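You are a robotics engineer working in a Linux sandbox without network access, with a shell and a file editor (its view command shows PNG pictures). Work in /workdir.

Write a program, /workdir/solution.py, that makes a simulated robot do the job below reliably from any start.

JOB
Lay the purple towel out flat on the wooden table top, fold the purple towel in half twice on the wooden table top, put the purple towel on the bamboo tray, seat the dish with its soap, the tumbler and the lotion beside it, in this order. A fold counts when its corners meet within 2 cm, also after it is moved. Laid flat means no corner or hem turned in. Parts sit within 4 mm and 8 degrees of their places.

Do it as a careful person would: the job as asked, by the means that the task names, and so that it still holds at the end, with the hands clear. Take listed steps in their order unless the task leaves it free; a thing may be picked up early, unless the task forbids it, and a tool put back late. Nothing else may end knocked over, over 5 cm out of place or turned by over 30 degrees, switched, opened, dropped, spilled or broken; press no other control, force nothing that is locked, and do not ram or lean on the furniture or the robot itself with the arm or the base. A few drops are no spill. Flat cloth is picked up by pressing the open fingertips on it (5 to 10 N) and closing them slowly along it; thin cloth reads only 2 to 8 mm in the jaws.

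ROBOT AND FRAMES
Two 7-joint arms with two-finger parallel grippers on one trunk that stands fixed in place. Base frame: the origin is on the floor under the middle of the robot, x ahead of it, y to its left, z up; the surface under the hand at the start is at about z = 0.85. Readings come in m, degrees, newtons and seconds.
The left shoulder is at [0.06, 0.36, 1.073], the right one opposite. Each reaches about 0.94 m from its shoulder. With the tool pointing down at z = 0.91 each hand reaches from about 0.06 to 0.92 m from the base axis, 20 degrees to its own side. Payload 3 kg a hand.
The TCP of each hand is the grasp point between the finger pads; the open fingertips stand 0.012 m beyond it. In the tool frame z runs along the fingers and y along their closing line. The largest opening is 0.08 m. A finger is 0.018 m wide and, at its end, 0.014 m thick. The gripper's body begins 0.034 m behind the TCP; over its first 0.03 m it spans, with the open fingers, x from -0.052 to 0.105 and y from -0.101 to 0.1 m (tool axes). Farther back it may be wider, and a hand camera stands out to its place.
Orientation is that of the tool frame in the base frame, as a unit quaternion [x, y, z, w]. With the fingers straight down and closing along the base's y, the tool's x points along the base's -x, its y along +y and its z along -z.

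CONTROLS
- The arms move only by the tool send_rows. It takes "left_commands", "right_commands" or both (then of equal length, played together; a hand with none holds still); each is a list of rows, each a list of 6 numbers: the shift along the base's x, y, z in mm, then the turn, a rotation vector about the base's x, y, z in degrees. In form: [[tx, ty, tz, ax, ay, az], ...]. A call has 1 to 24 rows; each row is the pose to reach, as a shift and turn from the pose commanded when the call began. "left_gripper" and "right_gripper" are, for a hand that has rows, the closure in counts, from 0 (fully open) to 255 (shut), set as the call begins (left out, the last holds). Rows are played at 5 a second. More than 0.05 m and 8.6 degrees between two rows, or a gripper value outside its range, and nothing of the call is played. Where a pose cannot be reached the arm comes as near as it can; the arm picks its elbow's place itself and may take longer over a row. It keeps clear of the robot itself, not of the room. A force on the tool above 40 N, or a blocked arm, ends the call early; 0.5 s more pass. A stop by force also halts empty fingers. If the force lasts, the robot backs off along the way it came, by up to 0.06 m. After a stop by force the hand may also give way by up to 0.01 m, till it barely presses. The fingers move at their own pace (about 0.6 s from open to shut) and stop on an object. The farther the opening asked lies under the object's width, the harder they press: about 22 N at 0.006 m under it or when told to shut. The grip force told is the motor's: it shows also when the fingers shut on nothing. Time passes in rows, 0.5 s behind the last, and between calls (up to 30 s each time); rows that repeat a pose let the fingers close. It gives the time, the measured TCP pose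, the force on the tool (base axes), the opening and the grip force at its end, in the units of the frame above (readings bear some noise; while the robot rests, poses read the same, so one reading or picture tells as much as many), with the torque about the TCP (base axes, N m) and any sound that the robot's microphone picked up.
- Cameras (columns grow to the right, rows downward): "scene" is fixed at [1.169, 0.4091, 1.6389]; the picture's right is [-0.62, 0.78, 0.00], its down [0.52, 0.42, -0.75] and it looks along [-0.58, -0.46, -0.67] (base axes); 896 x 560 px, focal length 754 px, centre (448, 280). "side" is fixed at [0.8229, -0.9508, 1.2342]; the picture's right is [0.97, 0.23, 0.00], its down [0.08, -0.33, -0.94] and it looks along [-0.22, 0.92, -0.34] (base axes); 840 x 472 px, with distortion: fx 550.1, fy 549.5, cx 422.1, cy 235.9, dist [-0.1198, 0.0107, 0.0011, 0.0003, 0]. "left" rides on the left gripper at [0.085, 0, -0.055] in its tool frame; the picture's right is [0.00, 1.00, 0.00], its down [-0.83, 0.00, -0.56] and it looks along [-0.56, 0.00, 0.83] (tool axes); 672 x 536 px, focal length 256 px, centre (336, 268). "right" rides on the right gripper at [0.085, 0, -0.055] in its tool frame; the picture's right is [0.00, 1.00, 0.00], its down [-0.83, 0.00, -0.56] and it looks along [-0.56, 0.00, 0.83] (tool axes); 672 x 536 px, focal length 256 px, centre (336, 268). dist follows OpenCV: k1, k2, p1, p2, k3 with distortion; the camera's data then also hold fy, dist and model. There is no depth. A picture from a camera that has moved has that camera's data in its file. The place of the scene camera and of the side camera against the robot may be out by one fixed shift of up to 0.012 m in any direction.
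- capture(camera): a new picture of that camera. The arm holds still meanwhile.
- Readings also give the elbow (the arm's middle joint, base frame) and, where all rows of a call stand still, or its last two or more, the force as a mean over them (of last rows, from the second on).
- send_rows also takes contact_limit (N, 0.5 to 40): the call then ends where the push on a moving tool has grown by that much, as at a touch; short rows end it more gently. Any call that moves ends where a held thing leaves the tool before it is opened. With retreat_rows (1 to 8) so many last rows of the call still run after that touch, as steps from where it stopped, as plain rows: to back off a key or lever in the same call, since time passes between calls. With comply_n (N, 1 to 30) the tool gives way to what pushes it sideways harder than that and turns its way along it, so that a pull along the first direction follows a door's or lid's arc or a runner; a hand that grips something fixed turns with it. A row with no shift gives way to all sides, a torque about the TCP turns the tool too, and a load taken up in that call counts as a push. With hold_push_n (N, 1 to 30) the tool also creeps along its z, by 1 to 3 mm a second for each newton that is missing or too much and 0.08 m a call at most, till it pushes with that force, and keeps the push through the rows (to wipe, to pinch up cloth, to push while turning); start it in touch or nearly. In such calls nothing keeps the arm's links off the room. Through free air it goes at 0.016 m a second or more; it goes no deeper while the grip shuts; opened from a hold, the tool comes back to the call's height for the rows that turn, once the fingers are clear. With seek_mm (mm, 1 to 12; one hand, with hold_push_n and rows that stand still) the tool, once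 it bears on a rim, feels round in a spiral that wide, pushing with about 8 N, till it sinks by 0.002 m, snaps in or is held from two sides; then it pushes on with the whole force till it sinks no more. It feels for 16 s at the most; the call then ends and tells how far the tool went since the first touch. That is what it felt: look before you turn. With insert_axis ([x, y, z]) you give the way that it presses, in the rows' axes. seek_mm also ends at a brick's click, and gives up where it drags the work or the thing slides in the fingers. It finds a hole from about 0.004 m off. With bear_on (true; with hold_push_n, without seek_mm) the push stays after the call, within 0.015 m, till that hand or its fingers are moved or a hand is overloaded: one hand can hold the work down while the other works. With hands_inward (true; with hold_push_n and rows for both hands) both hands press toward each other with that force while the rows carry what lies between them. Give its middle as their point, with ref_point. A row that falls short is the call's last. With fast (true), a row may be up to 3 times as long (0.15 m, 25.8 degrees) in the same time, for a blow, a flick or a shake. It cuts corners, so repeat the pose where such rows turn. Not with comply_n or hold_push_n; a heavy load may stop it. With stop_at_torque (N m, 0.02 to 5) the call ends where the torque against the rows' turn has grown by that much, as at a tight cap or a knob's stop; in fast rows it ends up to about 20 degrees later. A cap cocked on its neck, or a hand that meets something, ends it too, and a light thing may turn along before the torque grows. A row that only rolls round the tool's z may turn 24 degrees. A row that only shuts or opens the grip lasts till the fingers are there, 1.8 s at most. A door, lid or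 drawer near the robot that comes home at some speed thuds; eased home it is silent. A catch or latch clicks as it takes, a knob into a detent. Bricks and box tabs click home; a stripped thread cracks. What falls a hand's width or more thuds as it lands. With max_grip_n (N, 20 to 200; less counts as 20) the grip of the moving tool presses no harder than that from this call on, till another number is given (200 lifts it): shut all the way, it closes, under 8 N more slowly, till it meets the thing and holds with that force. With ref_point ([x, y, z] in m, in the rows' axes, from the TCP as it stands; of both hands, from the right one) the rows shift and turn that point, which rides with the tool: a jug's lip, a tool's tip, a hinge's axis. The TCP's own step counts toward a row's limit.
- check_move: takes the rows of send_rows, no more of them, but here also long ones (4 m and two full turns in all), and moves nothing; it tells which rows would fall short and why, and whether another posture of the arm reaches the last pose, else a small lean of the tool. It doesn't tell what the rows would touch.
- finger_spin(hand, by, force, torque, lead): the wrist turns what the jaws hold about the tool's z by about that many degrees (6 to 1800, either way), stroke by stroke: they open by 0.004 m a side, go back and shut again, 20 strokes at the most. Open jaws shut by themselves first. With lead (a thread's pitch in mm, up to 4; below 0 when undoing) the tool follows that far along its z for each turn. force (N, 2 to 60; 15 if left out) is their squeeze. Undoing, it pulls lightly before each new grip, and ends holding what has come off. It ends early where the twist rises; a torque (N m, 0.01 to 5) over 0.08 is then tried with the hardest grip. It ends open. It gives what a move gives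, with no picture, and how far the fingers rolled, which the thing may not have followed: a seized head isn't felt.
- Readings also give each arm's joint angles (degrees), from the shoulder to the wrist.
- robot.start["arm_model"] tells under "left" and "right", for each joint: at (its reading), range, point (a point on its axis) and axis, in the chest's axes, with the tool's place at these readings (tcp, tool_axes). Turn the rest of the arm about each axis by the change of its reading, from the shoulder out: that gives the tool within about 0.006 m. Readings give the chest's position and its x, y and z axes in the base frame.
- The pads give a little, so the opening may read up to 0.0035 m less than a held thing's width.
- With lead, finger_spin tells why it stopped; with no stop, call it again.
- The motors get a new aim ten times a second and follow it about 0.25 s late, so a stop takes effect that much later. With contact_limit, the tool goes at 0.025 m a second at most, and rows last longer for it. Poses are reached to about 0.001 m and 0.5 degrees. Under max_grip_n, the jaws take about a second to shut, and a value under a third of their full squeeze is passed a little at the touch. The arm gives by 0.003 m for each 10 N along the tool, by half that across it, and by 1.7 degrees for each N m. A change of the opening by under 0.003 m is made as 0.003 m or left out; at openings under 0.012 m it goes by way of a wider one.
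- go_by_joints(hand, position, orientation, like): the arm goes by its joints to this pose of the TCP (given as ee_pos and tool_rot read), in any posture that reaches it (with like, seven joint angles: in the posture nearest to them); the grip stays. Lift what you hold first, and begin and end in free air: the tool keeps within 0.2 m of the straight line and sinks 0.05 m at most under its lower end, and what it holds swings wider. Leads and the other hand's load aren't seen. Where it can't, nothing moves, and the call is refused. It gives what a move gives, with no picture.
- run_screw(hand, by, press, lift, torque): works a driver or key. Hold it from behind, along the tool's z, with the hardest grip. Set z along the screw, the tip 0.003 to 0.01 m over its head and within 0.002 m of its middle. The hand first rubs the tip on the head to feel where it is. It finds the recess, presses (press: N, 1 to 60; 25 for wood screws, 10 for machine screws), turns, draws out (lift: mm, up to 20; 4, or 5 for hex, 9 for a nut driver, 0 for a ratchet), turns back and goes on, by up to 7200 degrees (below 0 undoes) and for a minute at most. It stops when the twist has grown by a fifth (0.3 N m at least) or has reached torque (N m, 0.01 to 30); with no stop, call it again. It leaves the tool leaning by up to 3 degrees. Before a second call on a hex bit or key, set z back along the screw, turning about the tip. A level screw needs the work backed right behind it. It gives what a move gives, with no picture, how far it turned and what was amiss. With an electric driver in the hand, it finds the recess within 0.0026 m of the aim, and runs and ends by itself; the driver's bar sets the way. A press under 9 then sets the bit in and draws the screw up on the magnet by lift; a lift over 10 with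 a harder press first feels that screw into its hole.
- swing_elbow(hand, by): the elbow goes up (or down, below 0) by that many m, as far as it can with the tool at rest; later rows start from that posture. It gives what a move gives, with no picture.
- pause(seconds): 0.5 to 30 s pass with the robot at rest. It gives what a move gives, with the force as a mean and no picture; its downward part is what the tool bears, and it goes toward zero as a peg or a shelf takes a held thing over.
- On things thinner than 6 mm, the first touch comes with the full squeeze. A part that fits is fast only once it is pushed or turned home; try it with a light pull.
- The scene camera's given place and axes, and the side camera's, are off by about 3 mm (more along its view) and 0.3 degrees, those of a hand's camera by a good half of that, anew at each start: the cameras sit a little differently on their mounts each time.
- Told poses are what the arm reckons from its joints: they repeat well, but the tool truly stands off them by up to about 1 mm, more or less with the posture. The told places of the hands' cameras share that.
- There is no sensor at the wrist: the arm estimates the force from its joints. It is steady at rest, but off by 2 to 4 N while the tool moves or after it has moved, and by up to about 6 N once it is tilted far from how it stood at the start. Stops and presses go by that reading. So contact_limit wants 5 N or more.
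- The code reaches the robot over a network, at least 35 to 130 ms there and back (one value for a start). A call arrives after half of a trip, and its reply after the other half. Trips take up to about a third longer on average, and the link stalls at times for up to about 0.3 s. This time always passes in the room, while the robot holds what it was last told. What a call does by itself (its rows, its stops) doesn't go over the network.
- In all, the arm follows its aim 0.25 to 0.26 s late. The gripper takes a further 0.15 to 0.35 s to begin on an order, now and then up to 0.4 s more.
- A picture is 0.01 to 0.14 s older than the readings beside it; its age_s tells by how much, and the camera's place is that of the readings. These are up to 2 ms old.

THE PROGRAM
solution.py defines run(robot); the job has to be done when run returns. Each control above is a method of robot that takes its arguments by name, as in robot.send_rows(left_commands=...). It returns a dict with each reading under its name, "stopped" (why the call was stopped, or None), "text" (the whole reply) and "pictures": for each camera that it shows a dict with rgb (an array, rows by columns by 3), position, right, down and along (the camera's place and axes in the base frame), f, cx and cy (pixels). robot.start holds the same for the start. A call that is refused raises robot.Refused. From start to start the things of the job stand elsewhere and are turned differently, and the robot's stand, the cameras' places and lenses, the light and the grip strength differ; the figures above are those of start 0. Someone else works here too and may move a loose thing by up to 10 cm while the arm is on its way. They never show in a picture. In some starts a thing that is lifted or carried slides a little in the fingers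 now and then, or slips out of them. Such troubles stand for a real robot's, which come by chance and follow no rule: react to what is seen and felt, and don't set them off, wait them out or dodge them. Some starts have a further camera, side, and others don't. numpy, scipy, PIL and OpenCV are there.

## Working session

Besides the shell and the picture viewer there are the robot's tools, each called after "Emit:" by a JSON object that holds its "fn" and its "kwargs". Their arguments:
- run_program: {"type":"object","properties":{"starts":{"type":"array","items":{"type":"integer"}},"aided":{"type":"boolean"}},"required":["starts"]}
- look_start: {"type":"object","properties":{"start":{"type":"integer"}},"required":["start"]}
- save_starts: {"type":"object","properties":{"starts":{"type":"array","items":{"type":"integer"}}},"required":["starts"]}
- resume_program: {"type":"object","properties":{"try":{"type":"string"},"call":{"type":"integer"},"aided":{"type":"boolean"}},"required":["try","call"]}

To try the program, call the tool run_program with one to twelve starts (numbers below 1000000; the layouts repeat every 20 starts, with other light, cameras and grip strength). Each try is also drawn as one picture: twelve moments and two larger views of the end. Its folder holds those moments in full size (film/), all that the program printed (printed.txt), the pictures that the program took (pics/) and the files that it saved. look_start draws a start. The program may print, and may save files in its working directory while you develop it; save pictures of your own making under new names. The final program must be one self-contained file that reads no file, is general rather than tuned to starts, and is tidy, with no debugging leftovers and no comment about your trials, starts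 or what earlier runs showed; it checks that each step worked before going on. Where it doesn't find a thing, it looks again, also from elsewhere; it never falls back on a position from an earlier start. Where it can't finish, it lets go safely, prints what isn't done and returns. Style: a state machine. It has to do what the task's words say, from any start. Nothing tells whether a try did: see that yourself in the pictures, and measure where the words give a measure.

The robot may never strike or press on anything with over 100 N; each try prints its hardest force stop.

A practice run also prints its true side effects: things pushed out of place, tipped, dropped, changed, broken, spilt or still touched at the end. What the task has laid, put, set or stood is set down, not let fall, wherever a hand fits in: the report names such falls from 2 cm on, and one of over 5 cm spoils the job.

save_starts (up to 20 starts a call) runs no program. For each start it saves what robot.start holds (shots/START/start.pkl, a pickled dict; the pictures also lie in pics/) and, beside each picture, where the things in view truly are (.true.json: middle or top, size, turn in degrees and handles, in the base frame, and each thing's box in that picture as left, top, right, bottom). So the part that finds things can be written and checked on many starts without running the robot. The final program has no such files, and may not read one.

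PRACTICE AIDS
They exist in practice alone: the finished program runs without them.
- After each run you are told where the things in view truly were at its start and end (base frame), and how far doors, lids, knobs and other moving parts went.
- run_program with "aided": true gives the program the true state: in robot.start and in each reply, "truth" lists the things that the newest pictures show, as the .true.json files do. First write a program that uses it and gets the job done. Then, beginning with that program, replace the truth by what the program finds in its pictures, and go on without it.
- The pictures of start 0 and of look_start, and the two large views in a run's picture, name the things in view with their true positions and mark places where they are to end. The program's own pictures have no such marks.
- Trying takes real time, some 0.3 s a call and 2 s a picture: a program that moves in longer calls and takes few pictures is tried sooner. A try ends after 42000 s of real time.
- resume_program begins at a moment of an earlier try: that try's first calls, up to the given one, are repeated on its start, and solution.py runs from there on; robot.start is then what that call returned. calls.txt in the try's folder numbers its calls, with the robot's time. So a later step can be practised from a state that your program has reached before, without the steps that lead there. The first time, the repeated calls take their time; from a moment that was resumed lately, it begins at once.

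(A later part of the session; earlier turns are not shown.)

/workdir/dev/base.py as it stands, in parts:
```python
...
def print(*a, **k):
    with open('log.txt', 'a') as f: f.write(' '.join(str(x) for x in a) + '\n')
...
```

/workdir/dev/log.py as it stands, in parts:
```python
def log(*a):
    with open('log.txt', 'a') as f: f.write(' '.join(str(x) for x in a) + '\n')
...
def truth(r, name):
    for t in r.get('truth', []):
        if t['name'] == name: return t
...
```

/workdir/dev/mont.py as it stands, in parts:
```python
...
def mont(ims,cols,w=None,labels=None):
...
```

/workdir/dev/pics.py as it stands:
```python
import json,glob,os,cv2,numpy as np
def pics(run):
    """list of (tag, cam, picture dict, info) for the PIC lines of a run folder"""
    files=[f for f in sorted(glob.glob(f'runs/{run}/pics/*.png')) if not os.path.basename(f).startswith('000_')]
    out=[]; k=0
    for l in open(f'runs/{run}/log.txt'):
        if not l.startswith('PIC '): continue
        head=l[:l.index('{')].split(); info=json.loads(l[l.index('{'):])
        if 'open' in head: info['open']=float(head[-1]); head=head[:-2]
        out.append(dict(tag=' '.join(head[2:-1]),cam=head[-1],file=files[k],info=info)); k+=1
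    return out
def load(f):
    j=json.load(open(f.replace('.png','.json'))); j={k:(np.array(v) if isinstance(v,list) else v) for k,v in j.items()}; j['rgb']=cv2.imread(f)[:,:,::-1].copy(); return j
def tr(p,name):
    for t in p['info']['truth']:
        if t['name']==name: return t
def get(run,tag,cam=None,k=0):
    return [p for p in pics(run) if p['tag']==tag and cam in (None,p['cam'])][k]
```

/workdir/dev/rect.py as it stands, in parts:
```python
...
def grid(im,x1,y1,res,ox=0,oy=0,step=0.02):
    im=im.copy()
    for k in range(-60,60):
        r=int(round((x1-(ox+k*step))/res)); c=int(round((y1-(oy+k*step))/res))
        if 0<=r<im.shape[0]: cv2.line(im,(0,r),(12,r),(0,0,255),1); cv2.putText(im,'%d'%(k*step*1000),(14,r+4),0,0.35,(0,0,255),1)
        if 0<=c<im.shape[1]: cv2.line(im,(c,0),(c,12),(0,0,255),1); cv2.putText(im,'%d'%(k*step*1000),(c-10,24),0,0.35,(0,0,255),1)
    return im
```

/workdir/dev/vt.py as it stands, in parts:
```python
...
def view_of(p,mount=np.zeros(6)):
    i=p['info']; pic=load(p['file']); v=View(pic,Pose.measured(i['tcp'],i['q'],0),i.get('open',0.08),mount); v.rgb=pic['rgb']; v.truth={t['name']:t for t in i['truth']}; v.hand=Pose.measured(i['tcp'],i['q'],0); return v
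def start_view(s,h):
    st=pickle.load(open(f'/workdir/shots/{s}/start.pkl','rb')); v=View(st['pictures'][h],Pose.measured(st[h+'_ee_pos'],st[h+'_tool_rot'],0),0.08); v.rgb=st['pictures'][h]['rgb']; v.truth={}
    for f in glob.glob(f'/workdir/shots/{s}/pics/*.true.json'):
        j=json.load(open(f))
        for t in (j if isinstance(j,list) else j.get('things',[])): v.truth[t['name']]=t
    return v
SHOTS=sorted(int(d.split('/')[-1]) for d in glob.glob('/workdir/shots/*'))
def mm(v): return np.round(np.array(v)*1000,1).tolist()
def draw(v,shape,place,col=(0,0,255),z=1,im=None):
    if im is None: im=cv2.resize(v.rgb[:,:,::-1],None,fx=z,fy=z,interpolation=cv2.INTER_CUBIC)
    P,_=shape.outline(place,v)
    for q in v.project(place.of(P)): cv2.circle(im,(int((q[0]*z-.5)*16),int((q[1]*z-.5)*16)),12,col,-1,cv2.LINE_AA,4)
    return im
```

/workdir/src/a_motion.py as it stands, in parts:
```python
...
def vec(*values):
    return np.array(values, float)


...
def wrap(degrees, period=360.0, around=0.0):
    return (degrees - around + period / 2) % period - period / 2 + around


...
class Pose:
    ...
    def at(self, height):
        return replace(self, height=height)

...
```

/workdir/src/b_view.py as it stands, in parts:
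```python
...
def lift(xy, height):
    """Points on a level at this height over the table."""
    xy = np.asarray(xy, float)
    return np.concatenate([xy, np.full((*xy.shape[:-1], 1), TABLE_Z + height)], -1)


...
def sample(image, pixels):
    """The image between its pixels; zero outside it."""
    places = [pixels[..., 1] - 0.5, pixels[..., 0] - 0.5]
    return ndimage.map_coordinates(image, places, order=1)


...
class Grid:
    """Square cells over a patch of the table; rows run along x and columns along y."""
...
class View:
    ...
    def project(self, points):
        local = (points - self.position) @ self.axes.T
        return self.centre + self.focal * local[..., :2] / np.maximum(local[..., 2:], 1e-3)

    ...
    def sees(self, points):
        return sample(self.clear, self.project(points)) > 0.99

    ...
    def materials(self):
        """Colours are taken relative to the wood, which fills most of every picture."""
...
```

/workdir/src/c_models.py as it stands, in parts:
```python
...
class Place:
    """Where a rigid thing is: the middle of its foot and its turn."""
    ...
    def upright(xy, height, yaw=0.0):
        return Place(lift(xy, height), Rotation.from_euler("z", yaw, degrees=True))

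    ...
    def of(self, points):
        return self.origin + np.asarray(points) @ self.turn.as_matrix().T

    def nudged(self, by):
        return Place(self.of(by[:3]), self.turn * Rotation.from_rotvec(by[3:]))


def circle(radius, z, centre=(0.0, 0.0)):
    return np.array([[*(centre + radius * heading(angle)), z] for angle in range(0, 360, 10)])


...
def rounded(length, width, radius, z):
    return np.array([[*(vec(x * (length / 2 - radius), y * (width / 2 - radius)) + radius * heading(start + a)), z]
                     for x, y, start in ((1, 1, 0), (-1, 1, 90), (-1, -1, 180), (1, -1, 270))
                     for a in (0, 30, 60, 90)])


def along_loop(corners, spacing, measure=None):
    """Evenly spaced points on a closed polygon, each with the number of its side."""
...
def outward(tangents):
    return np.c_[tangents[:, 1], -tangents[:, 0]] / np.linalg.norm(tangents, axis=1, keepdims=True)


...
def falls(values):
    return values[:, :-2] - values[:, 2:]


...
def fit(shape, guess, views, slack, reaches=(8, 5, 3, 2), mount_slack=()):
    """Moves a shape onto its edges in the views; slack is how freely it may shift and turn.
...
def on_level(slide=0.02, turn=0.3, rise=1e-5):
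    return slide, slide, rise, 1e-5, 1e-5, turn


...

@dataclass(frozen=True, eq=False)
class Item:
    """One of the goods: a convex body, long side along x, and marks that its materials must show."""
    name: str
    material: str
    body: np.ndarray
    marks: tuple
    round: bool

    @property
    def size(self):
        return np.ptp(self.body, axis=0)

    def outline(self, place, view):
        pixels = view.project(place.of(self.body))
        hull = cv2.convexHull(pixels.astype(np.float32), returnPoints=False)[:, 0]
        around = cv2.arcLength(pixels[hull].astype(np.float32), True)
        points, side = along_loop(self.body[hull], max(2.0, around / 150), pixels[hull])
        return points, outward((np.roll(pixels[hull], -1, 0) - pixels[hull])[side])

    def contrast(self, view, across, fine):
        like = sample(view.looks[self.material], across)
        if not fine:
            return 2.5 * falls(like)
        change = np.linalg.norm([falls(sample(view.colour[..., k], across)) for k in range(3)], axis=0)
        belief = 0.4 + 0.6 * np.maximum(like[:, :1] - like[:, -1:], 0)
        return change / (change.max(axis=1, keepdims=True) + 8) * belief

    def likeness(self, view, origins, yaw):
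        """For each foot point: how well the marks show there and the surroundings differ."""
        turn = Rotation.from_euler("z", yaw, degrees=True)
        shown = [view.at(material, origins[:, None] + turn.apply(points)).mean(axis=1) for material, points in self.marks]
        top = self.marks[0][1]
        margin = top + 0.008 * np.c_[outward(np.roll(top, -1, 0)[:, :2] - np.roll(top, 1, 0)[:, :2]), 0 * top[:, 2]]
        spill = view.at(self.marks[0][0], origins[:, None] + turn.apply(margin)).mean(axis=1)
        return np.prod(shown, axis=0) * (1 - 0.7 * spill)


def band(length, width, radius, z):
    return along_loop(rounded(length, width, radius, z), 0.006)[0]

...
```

View /workdir/pics/m.png

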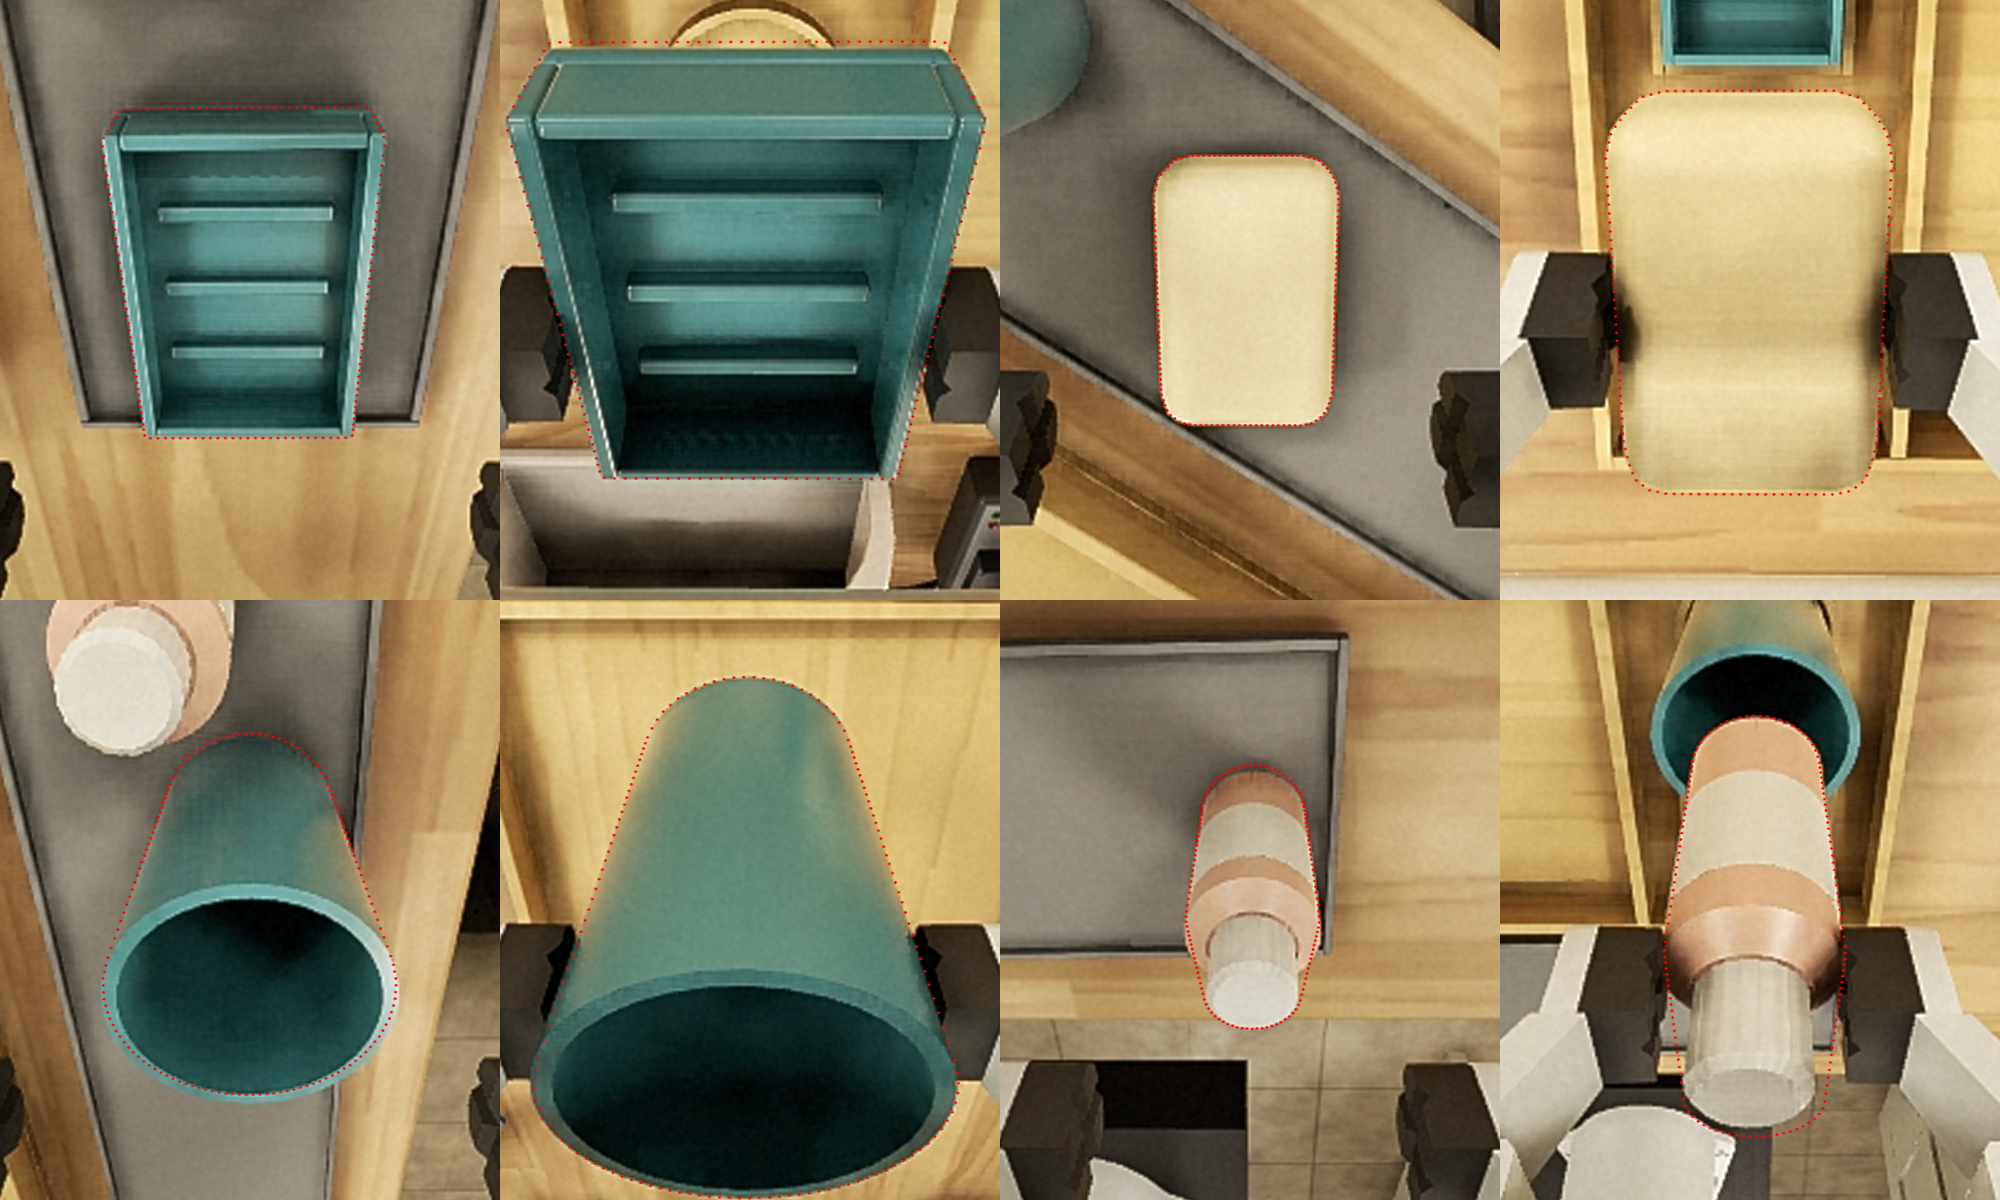

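```bash
cd /workdir; python - <<'E'
s=open('src/c_models.py').read()
s=s[:s.index('@dataclass(frozen=True, eq=False)\nclass Item')]+'''@dataclass(frozen=True, eq=False)
class Item:
    """One of the goods, long side along x: convex parts from the top down, and marks that show its materials."""
    name: str
    material: str
    parts: tuple
    marks: tuple
    is_round: bool

    @property
    def size(self):
        return np.ptp(np.vstack(self.parts), axis=0)

    def outline(self, place, view):
        points, normals, covers = [], [], []
        for part in self.parts:
            pixels = view.project(place.of(part)).astype(np.float32)
            hull = cv2.convexHull(pixels, returnPoints=False)[:, 0]
            spacing = max(2.0, cv2.arcLength(pixels[hull], True) / 120)
            on_hull, side = along_loop(part[hull], spacing, pixels[hull])
            shown = [all(cv2.pointPolygonTest(cover, pixel.tolist(), True) < -2 for cover in covers)
                     for pixel in view.project(place.of(on_hull))]
            points.append(on_hull[shown])
            normals.append(outward((np.roll(pixels[hull], -1, 0) - pixels[hull])[side])[shown])
            covers.append(pixels[hull])
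        return np.vstack(points), np.vstack(normals)

    def contrast(self, view, across, fine):
        like = sample(view.looks[self.material], across)
        change = np.linalg.norm([falls(sample(view.colour[..., k], across)) for k in range(3)], axis=0)
        ends = ndimage.maximum_filter1d(np.maximum(falls(like), 0), 3, axis=1)
        return change / (change + 15) * (np.minimum(2.5 * ends, 1) + (0.4 if fine else 0.2))

    def likeness(self, view, origins, yaw):
        """For each foot point: how well the marks show there and the surroundings differ."""
        turn = Rotation.from_euler("z", yaw, degrees=True)
        shown = [view.at(material, origins[:, None] + turn.apply(points)).mean(axis=1)
                 for material, points in self.marks]
        material, rim = self.marks[0]
        away = outward(np.roll(rim, -1, 0) - np.roll(rim, 1, 0))
        around = rim + 0.008 * np.c_[away, np.zeros(len(rim))]
        spill = view.at(material, origins[:, None] + turn.apply(around)).mean(axis=1)
        return np.prod(shown, axis=0) * (1 - 0.7 * spill)

    def search(self, view, grid, height):
        """Likely places on the grid, the best first."""
        shows = cv2.blur(view.at(self.marks[0][0], grid.points(height + self.size[2])), (5, 5)) > 0.3
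        origins = grid.points(height)[shows & view.sees(grid.points(height + self.size[2]))]
        if not len(origins):
            return []
        yaws = [0] if self.is_round else list(range(0, 180, 15))
        scores = np.array([self.likeness(view, origins, yaw) for yaw in yaws])
        places = []
        while len(places) < 3 and scores.max() > 0.15:
            turn, spot = np.unravel_index(scores.argmax(), scores.shape)
            places.append(Place.upright(origins[spot, :2], height, yaws[turn]))
            scores[:, np.linalg.norm(origins - origins[spot], axis=1) < 0.02] = 0
        return places


def band(length, width, radius, z):
    return along_loop(rounded(length, width, radius, z), 0.008)[0]


def bevelled(length, width, radius, levels):
    return np.vstack([rounded(length - 2 * inset, width - 2 * inset, radius - inset, z) for inset, z in levels])


def turned(levels):
    return np.vstack([circle(radius, z) for radius, z in levels])


DISH = Item("dish", "teal",
            (bevelled(0.084, 0.056, 0.0012, ((0.001, 0), (0, 0.001), (0, 0.017), (0.001, 0.018))),),
            (("teal", band(0.08, 0.052, 0.002, 0.018)),), False)
SOAP = Item("soap", "cream",
            (bevelled(0.068, 0.044, 0.008, ((0.007, 0), (0.002, 0.002), (0, 0.007), (0, 0.017), (0.002, 0.022),
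                                            (0.007, 0.024))),),
            (("cream", band(0.061, 0.037, 0.006, 0.022)), ("cream", band(0.04, 0.016, 0.006, 0.024))), False)
TUMBLER = Item("tumbler", "teal", (turned(((0.0245, 0), (0.028, 0.078))),),
               (("teal", circle(0.026, 0.078)), ("teal", circle(0.014, 0.03))), True)
LOTION = Item("lotion", "lotion",
              (turned(((0.0095, 0.062), (0.0095, 0.077), (0.0085, 0.078))),
               turned(((0.014, 0), (0.015, 0.002), (0.015, 0.054), (0.0095, 0.061)))),
              (("white", circle(0.0065, 0.078)), ("peach", circle(0.0125, 0.055))), True)
GOODS = (DISH, SOAP, TUMBLER, LOTION)


def locate(item, view, grid, height=0.005):
    """Where the item stands in this view, or None."""
    best = (0.3, None)
    for guess in item.search(view, grid, height):
        place, met, _ = fit(item, guess, [view], on_level(0.01, 1e-5 if item.is_round else 0.2, 0.002))
        score = met * math.sqrt(item.likeness(view, place.origin[None], place.yaw)[0])
        if score > best[0]:
            best = (score, place)
    locate.score = best[0]
    return best[1]
'''
open('src/c_models.py','w').write(s)
E
cat >> dev/vt.py <<'E'
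NAME={DISH:'ribbed soap dish',SOAP:'guest soap',TUMBLER:'teal tumbler',LOTION:'guest lotion bottle'}
def true_place(v,it):
    t=v.truth.get(NAME[it]); return t and Place.upright(t['centre'][:2],t['centre'][2]-.85-it.size[2]/2,t['yaw']+90)
MOUNT={0:[-1.1,0.2,3.3,1.1,0.7,-1.0],2:[0.9,2.0,-2.9,-1.8,4.1,0.5],5:[-0.1,0.3,-1.3,-1.3,-2.4,-1.6],8:[-1.5,0.1,1.2,-3.8,3.3,-0.8],12:[-0.8,0.5,-2.9,-1.1,-2.5,-0.5],13:[-0.2,0.6,3.9,-2.3,-0.9,1.1],17:[-1.4,-1.0,-0.3,1.1,-2.8,2.1],18:[0.5,0.8,-2.3,-2.3,0.9,0.8]}
E
cat > /tmp/t4.py <<'E'
exec(open('dev/vt.py').read())
import time
R={it:[] for it in GOODS}
for s in SHOTS:
    v=start_view(s,'right'); e=v.truth['wooden table top']['top'][0]-.4; c=np.array(v.truth['bamboo guest tray']['centre'][:2])
    g=Grid(vec(e,c[1]-.35),vec(e+.3,c[1]+.35),.003)
    for it in GOODS:
        t=time.time(); p=locate(it,v,g); T=true_place(v,it); t=time.time()-t
        if p is None: print('miss',s,it.name,v.sees(T.of([[0,0,it.size[2]]]))); continue
        d=p.origin-T.origin; R[it].append([*(d*1000),0 if it.is_round else wrap(p.yaw-T.yaw,180),locate.score,t])
        if np.abs(d).max()>.006: print('far',s,it.name,mm(d),round(locate.score,2))
for it,a in R.items(): print(it.name,len(a),np.round(np.percentile(a,[0,50,100],axis=0),2).T.tolist())
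E
python /tmp/t4.py
```

```text
dish 35 [[-3.81, 0.67, 4.46], [-2.63, -0.01, 3.03], [-2.88, 1.07, 4.78], [-0.62, -0.08, 0.95], [0.8, 0.96, 1.0], [0.08, 0.09, 0.15]]
soap 35 [[-4.33, 0.43, 4.0], [-2.69, -0.48, 2.38], [-2.66, -0.37, 3.16], [-1.17, -0.17, 1.25], [0.35, 0.89, 1.0], [0.02, 0.05, 0.11]]
tumbler 35 [[-4.93, 0.53, 3.2], [-3.13, -0.42, 2.0], [-2.31, 0.67, 3.45], [0.0, 0.0, 0.0], [0.52, 0.9, 1.0], [0.03, 0.03, 0.05]]
lotion 35 [[-5.14, 0.1, 3.59], [-3.48, -0.19, 2.37], [-0.72, 0.19, 1.53], [0.0, 0.0, 0.0], [0.46, 0.6, 0.76], [0.01, 0.01, 0.02]]
```

```bash
cd /workdir; cat > /tmp/t5.py <<'E'
exec(open('dev/vt.py').read())
R={}; bad=[]
for s in SHOTS:
    v=start_view(s,'right'); T=true_place(v,SOAP); p,met,_=fit(SOAP,T,[v],on_level(.01,.2,.002)); l=SOAP.likeness(v,p.origin[None],p.yaw)[0]
    if met*l**.5<.65: print('soap',s,round(met,2),round(l,2)); 
for s,m in MOUNT.items():
    for p in pics(f'010_start{s}'):
        tag=p['tag'].split()[0]
        for it in GOODS:
            if not p['tag'].endswith(NAME[it]): continue
            v=view_of(p,np.array(m)/1000); T=true_place(v,it)
            if not T or v.truth[NAME[it]]['tilt']>3: continue
            if tag in('A','B','E'):
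                q=locate(it,v,Grid(T.xy-.12,T.xy+.12,.003),.015 if (tag=='E' and it is SOAP) else .005); sc=locate.score
            elif tag in('C','D','D2'):
                g=Place.upright(v.hand.xy,T.height+.003,v.hand.yaw).nudged(vec(.003,0,0,0,.03,0))
                q,sc,_=fit(it,g,[v],(.006,.0007,.006,.01,.15,.01),reaches=(16,10,6,3,2))
            else: continue
            if q is None: print('miss',s,p['tag']); bad.append((v,it,T,f'{s} {p["tag"]}')); continue
            d=Rotation.from_euler('z',-v.hand.yaw,degrees=True).apply(q.origin-T.origin)*1000
            R.setdefault((it.name,{'C':'D','D2':'D'}.get(tag,tag)),[]).append([*d,0 if it.is_round else wrap(q.yaw-T.yaw,180),q.tilt,sc])
            if np.abs(d[:2]).max()>2.2: print('far',s,p['tag'],np.round(d,1),round(sc,2)); bad.append((v,it,q,f'{s} {p["tag"]}'))
for k,a in sorted(R.items()): print(k,len(a),np.round(np.percentile(a,[0,50,100],axis=0),1).T.tolist())
ims=[]
for v,it,q,l in bad[:12]:
    c=v.project(q.of([0,0,it.size[2]/2]))*2; im=draw(v,it,q,z=2); x,y=int(c[0]),int(c[1]); ims.append(im[max(0,y-200):y+200,max(0,x-200):x+200])
if ims: cv2.imwrite('pics/m.png',mont(ims,4,None,[b[3] for b in bad]))
E
python /tmp/t5.py
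```

```text
soap 0 0.73 0.71
soap 12 0.85 0.17
soap 15 0.61 0.77
soap 19 0.66 0.95
soap 32 1.0 0.22
soap 151 0.69 0.75
miss 0 B guest soap
far 0 D2 guest soap [ 3.2 -0.1 -0.8] 0.59
far 0 E guest soap [ 3.6 -1.3 -5.2] 0.6
miss 0 A guest lotion bottle
far 2 E ribbed soap dish [ 3.4 -0.5 -1.3] 0.77
far 2 C guest soap [-4.2 -0.7 -4.3] 0.52
far 2 E guest soap [ 4.1 -0.8 -5.3] 0.65
far 2 D teal tumbler [  6.3  -0.5 -14.8] 0.23
far 2 D2 teal tumbler [ 2.9 -0.8 -1.5] 0.59
miss 2 A guest lotion bottle
far 8 D2 teal tumbler [ 2.4  0.2 -0.2] 0.87
miss 12 B guest soap
far 12 C teal tumbler [ 2.5 -0.9 -1. ] 0.78
far 12 D teal tumbler [ 3.2  0.2 -0.9] 0.93
miss 12 A guest lotion bottle
far 13 D guest soap [ 212.7 -133.1    9.8] 0.42
far 13 D2 guest soap [ 151.4 -132.4   16. ] 0.64
miss 13 E guest soap
miss 13 B teal tumbler
far 13 C teal tumbler [-48.9  -0.1   7.7] 0.43
far 13 D teal tumbler [ -18.6 -235.5    2.9] 0.04
far 13 D2 teal tumbler [ -78.3 -236.1    1.7] 0.24
miss 13 E teal tumbler
miss 13 A guest lotion bottle
far 13 D guest lotion bottle [ 8.6  0.2 10.1] 0.39
far 13 D2 guest lotion bottle [11.4  0.1  5.5] 0.52
miss 13 E guest lotion bottle
far 17 D teal tumbler [ 2.6 -0.9 -1.6] 0.81
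far 17 D2 teal tumbler [ 2.3 -0.2 -1.4] 0.81
far 17 C guest lotion bottle [-3.1  1.5  8. ] 0.45
far 17 D guest lotion bottle [-8.3  0.1 22.8] 0.43
far 18 E ribbed soap dish [ 2.2  0.1 -0.7] 0.91
far 18 D2 guest soap [-2.5  0.1 -3. ] 0.56
far 18 E guest soap [2.8 0.  0.2] 0.63
('dish', 'A') 8 [[-0.7, 0.1, 1.1], [-1.7, -0.1, 0.8], [0.5, 1.0, 1.9], [-0.2, 0.1, 0.4], [0.0, 0.0, 0.0], [0.9, 1.0, 1.0]]
('dish', 'B') 8 [[-0.4, -0.1, 0.7], [-1.7, -0.2, 0.7], [-0.0, 0.5, 1.1], [-0.2, 0.0, 0.4], [0.0, 0.0, 0.0], [0.9, 0.9, 1.0]]
('dish', 'D') 24 [[-1.6, 0.7, 2.1], [-0.8, -0.2, 1.1], [-0.5, 0.3, 1.2], [-0.3, 0.1, 0.4], [0.2, 0.6, 1.4], [0.8, 1.0, 1.0]]
('dish', 'E') 8 [[-0.7, 1.3, 3.4], [-0.5, 0.0, 1.1], [-1.3, -0.6, 0.1], [-0.4, -0.0, 0.4], [0.0, 0.0, 0.0], [0.7, 0.9, 1.0]]
('lotion', 'A') 4 [[-1.5, -0.3, 1.4], [-0.8, 0.4, 0.5], [3.0, 4.6, 6.3], [0.0, 0.0, 0.0], [0.0, 0.0, 0.0], [0.3, 0.4, 0.5]]
('lotion', 'B') 8 [[-2.2, -0.7, -0.2], [-0.7, 0.3, 0.8], [-0.4, 0.5, 3.9], [0.0, 0.0, 0.0], [0.0, 0.0, 0.0], [0.5, 0.6, 0.6]]
('lotion', 'D') 21 [[-8.3, 0.2, 11.4], [-1.2, 0.2, 1.5], [-3.6, -0.4, 22.8], [0.0, 0.0, 0.0], [0.4, 2.1, 14.2], [0.4, 0.7, 0.8]]
('lotion', 'E') 1 [[0.0, 0.0, 0.0], [-1.2, -1.2, -1.2], [3.8, 3.8, 3.8], [0.0, 0.0, 0.0], [0.0, 0.0, 0.0], [0.5, 0.5, 0.5]]
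('soap', 'A') 8 [[-0.5, 0.1, 0.8], [-0.8, 0.1, 0.7], [-0.4, 0.1, 0.7], [-0.1, 0.1, 0.4], [0.0, 0.0, 0.0], [0.8, 1.0, 1.0]]
('soap', 'B') 6 [[-0.4, 0.4, 0.5], [-1.1, -0.3, 0.6], [-0.6, -0.4, 0.2], [-0.2, 0.1, 0.3], [0.0, 0.0, 0.0], [0.7, 0.9, 1.0]]
('soap', 'D') 24 [[-4.2, 0.7, 212.7], [-133.1, -0.1, 1.0], [-4.3, 0.2, 16.0], [-8.1, -0.0, 0.4], [0.2, 2.5, 19.8], [0.4, 0.6, 0.9]]
('soap', 'E') 7 [[-0.6, 1.2, 4.1], [-1.3, -0.0, 1.1], [-5.3, 0.1, 0.7], [-0.6, 0.1, 0.6], [0.0, 0.0, 0.0], [0.6, 0.9, 1.0]]
('tumbler', 'A') 8 [[-0.5, 0.1, 0.8], [-1.0, -0.1, 1.4], [0.3, 0.6, 1.5], [0.0, 0.0, 0.0], [0.0, 0.0, 0.0], [0.4, 1.0, 1.0]]
('tumbler', 'B') 7 [[-0.2, 0.2, 0.9], [-1.2, -0.4, 1.5], [-0.1, 0.3, 0.6], [0.0, 0.0, 0.0], [0.0, 0.0, 0.0], [0.7, 0.8, 0.9]]
('tumbler', 'D') 24 [[-78.3, 1.6, 6.3], [-236.1, -0.3, 1.0], [-14.8, -0.7, 7.7], [0.0, 0.0, 0.0], [0.3, 1.7, 8.4], [0.0, 0.8, 1.0]]
('tumbler', 'E') 7 [[-0.4, -0.2, 0.5], [-0.8, -0.3, 1.0], [0.3, 0.4, 0.6], [0.0, 0.0, 0.0], [0.0, 0.0, 0.0], [0.9, 0.9, 1.0]]
```

View /workdir/pics/m.png

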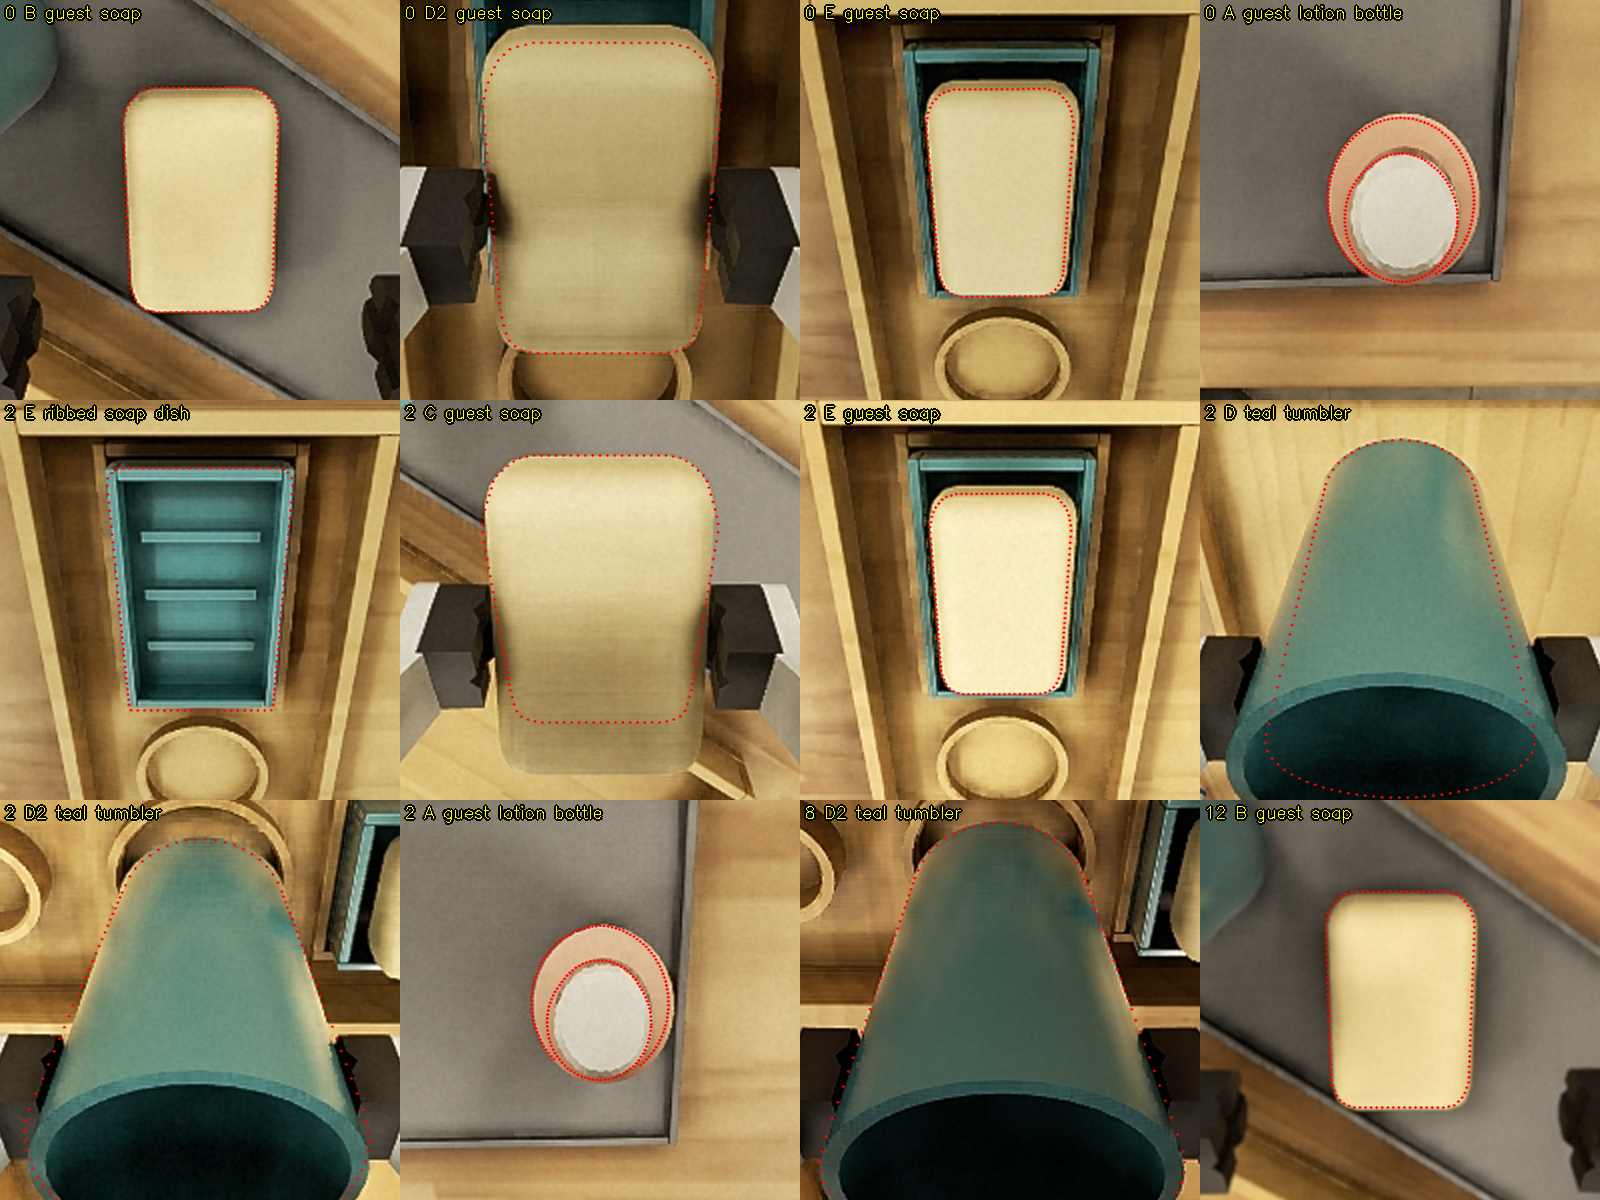

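```bash
cd /workdir; grep -h "inhand\|GRIP" runs/010_start{0,2,5,8,12,17,18}/log.txt | awk '/GRIP/{printf "\n%s %s: ",$2,$3} /inhand/{printf "%s%s%s y%s t%s | ",$2,$3,$4,$5,$6}' | sort | cut -c1-110; cat > /tmp/t6.py <<'E'
exec(open('dev/vt.py').read())
def chans(v):
    c=np.log(v.colour+4); l=c[...,1]; r=c[...,0]-l; b=c[...,2]-l
    w=(r>.08)&(r<.5)&(b<-.27)&(v.clear>0); return [x-np.median(x[w]) for x in (r,b,l)],w
S=[];W=[];Pe=[];Ca=[]
vs=[start_view(s,'right') for s in SHOTS]+[view_of(p) for s in MOUNT if s!=13 for p in pics(f'010_start{s}') if p['tag'] in('A guest soap','B guest soap','V3','E guest soap','A guest lotion bottle','B guest lotion bottle')]
for v in vs:
    ch,w=chans(v)
    for it,mk,L in((SOAP,1,S),(LOTION,1,Pe),(LOTION,0,Ca)):
        T=true_place(v,it)
        if not T: continue
        P=T.of(it.marks[mk][1] if L is not Pe else circle(.0125,.058))
        if L is Pe: P=P[(P-T.origin)[:,:2]@(v.position[:2]-T.xy)>0]
        if len(P) and v.sees(P).all(): L.append([np.median(sample(x,v.project(P))) for x in ch])
    if 'guest goods tray' in v.truth:
        c=np.array(v.truth['guest goods tray']['centre'][:2]); P=lift(c+np.random.uniform([-.04,.2],[.2,.35],(400,2)),0); P=np.vstack([P,lift(c+np.random.uniform([-.04,-.35],[.2,-.25],(400,2)),0)]); P=P[v.sees(P)]
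        W+=np.array([sample(x,v.project(P)) for x in ch]).T.tolist()
im=np.full((500,1000,3),255,np.uint8)
for L,col in((W,(120,160,200)),(S,(0,160,0)),(Pe,(0,0,255)),(Ca,(255,0,0))):
    for r,b,l in L:
        cv2.circle(im,(int(300+r*800),int(400-b*700)),1 if L is W else 2,col,-1); cv2.circle(im,(int(600+(b-r)*500),int(300-l*400)),1 if L is W else 2,col,-1)
for k in range(-3,7):
    cv2.putText(im,'%.1f'%(k/10),(int(290+k*80),495),0,.4,0) if k<3 else 0; cv2.putText(im,'%.1f'%(k/10),(2,int(404-k*70)),0,.4,0); cv2.putText(im,'%.1f'%(k/10),(int(590+k*50),480),0,.4,0); cv2.putText(im,'%.1f'%(k/10),(970,int(304-k*40)),0,.4,0)
cv2.imwrite('pics/m.png',im)
# lotion shape
import itertools
V=[(view_of(get(f'010_start{s}',t+' guest lotion bottle'),np.array(MOUNT[s])/1000)) for s in (0,2,8,12,5,18) for t in 'ABD']
best=[]
for sh,nk,cr in itertools.product((.054,.056,.058,.06),(.061,.063,.065),(.0088,.0095)):
    it=replace(LOTION,parts=(turned(((cr,nk+.001),(cr,.077),(cr-.001,.078))),turned(((.014,0),(.015,.002),(.015,sh),(.0095,nk)))))
    r=[fit(it,true_place(v,LOTION),[v],on_level(.003,1e-5,.0005),reaches=(4,3,2))[1] for v in V]; best.append((round(np.mean(r),3),sh,nk,cr))
print(sorted(best)[-5:])
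E
python /tmp/t6.py
```

```text
guest lotion: [-0.2,-0.4,-15.4] y-93.0 t1 | [-0.2,-0.5,-15.3] y-93.0 t1 | 
guest lotion: [-0.4,0.1,-26.5] y-99.0 t1 | [-3.5,-0.6,-25.7] y-100.0 t16 | 
guest lotion: [-0.6,0.2,-27.0] y-89.0 t1 | [-12.0,0.8,-21.5] y-86.0 t50 | 
guest lotion: [-0.7,0.1,-16.0] y-86.0 t1 | [-0.5,-0.1,-15.4] y-86.0 t1 | 
guest lotion: [0.0,-0.8,-15.2] y152.0 t1 | [-0.4,-1.0,-16.0] y151.0 t1 | 
guest lotion: [0.0,0.6,-16.2] y-94.0 t0 | [-0.9,0.3,-16.3] y-94.0 t2 | 
guest lotion: [0.1,0.4,-26.5] y-92.0 t1 | [-4.7,0.3,-25.8] y-92.0 t18 | 
guest soap: [-0.4,0.3,-13.1] y-54.0 t0 | [-0.1,0.7,-12.6] y-90.0 t0 | 
guest soap: [-0.5,1.1,-12.7] y-57.0 t1 | [0.2,0.7,-12.2] y-90.0 t0 | 
guest soap: [-0.6,0.0,-12.6] y-54.0 t0 | [-0.4,0.1,-16.8] y-90.0 t0 | 
guest soap: [-0.7,-0.8,-13.4] y-55.0 t0 | [-0.6,0.0,-13.3] y-90.0 t0 | 
guest soap: [-1.5,-1.1,-12.1] y-59.0 t0 | [-1.0,-0.2,-12.5] y-90.0 t0 | 
guest soap: [0.0,-0.5,-12.0] y-58.0 t0 | [-0.3,0.0,-13.0] y-90.0 t1 | 
guest soap: [0.0,-0.5,-13.7] y-51.0 t0 | [-0.4,0.1,-13.0] y-90.0 t0 | 
ribbed soap: [-0.1,0.6,-11.4] y-4.0 t1 | [-0.3,-0.1,-11.3] y-90.0 t1 | 
ribbed soap: [-0.4,0.5,-11.4] y1.0 t1 | [1.0,-0.6,-11.3] y-90.0 t1 | 
ribbed soap: [-0.5,-1.0,-9.9] y1.0 t0 | [-0.9,-0.3,-10.6] y-90.0 t0 | 
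ribbed soap: [-0.7,-0.6,-10.9] y-2.0 t0 | [-1.0,0.6,-10.6] y-91.0 t0 | 
ribbed soap: [0.0,0.0,-10.7] y-3.0 t1 | [0.3,-0.3,-10.7] y-90.0 t1 | 
ribbed soap: [0.3,1.3,-10.9] y4.0 t0 | [1.0,0.6,-15.8] y-92.0 t1 | 
ribbed soap: [0.7,0.2,-10.8] y0.0 t0 | [0.3,0.0,-11.0] y-89.0 t0 | 
teal tumbler: [-0.1,0.4,-25.1] y-85.0 t1 | [-0.4,0.4,-25.5] y-85.0 t1 | 
teal tumbler: [-0.2,0.3,-24.1] y-90.0 t1 | [0.5,-0.6,-24.9] y-90.0 t0 | 
teal tumbler: [-0.3,1.2,-25.4] y179.0 t1 | [-0.4,0.6,-25.7] y178.0 t0 | 
teal tumbler: [-0.4,-0.1,-26.0] y-93.0 t0 | [0.2,-0.9,-25.7] y-93.0 t1 | 
teal tumbler: [-0.5,0.2,-24.7] y-88.0 t0 | [0.1,0.3,-23.9] y-89.0 t0 | 
teal tumbler: [0.0,-0.4,-25.9] y-93.0 t1 | [-0.2,0.0,-26.0] y-93.0 t1 | 
teal tumbler: [0.0,1.0,-25.8] y-92.0 t1 | [0.9,0.5,-25.0] y-92.0 t1 | 
[(np.float64(0.773), 0.058, 0.065, 0.0088), (np.float64(0.777), 0.06, 0.063, 0.0088), (np.float64(0.79), 0.06, 0.061, 0.0088), (np.float64(0.813), 0.058, 0.063, 0.0088), (np.float64(0.816), 0.058, 0.061, 0.0088)]
```

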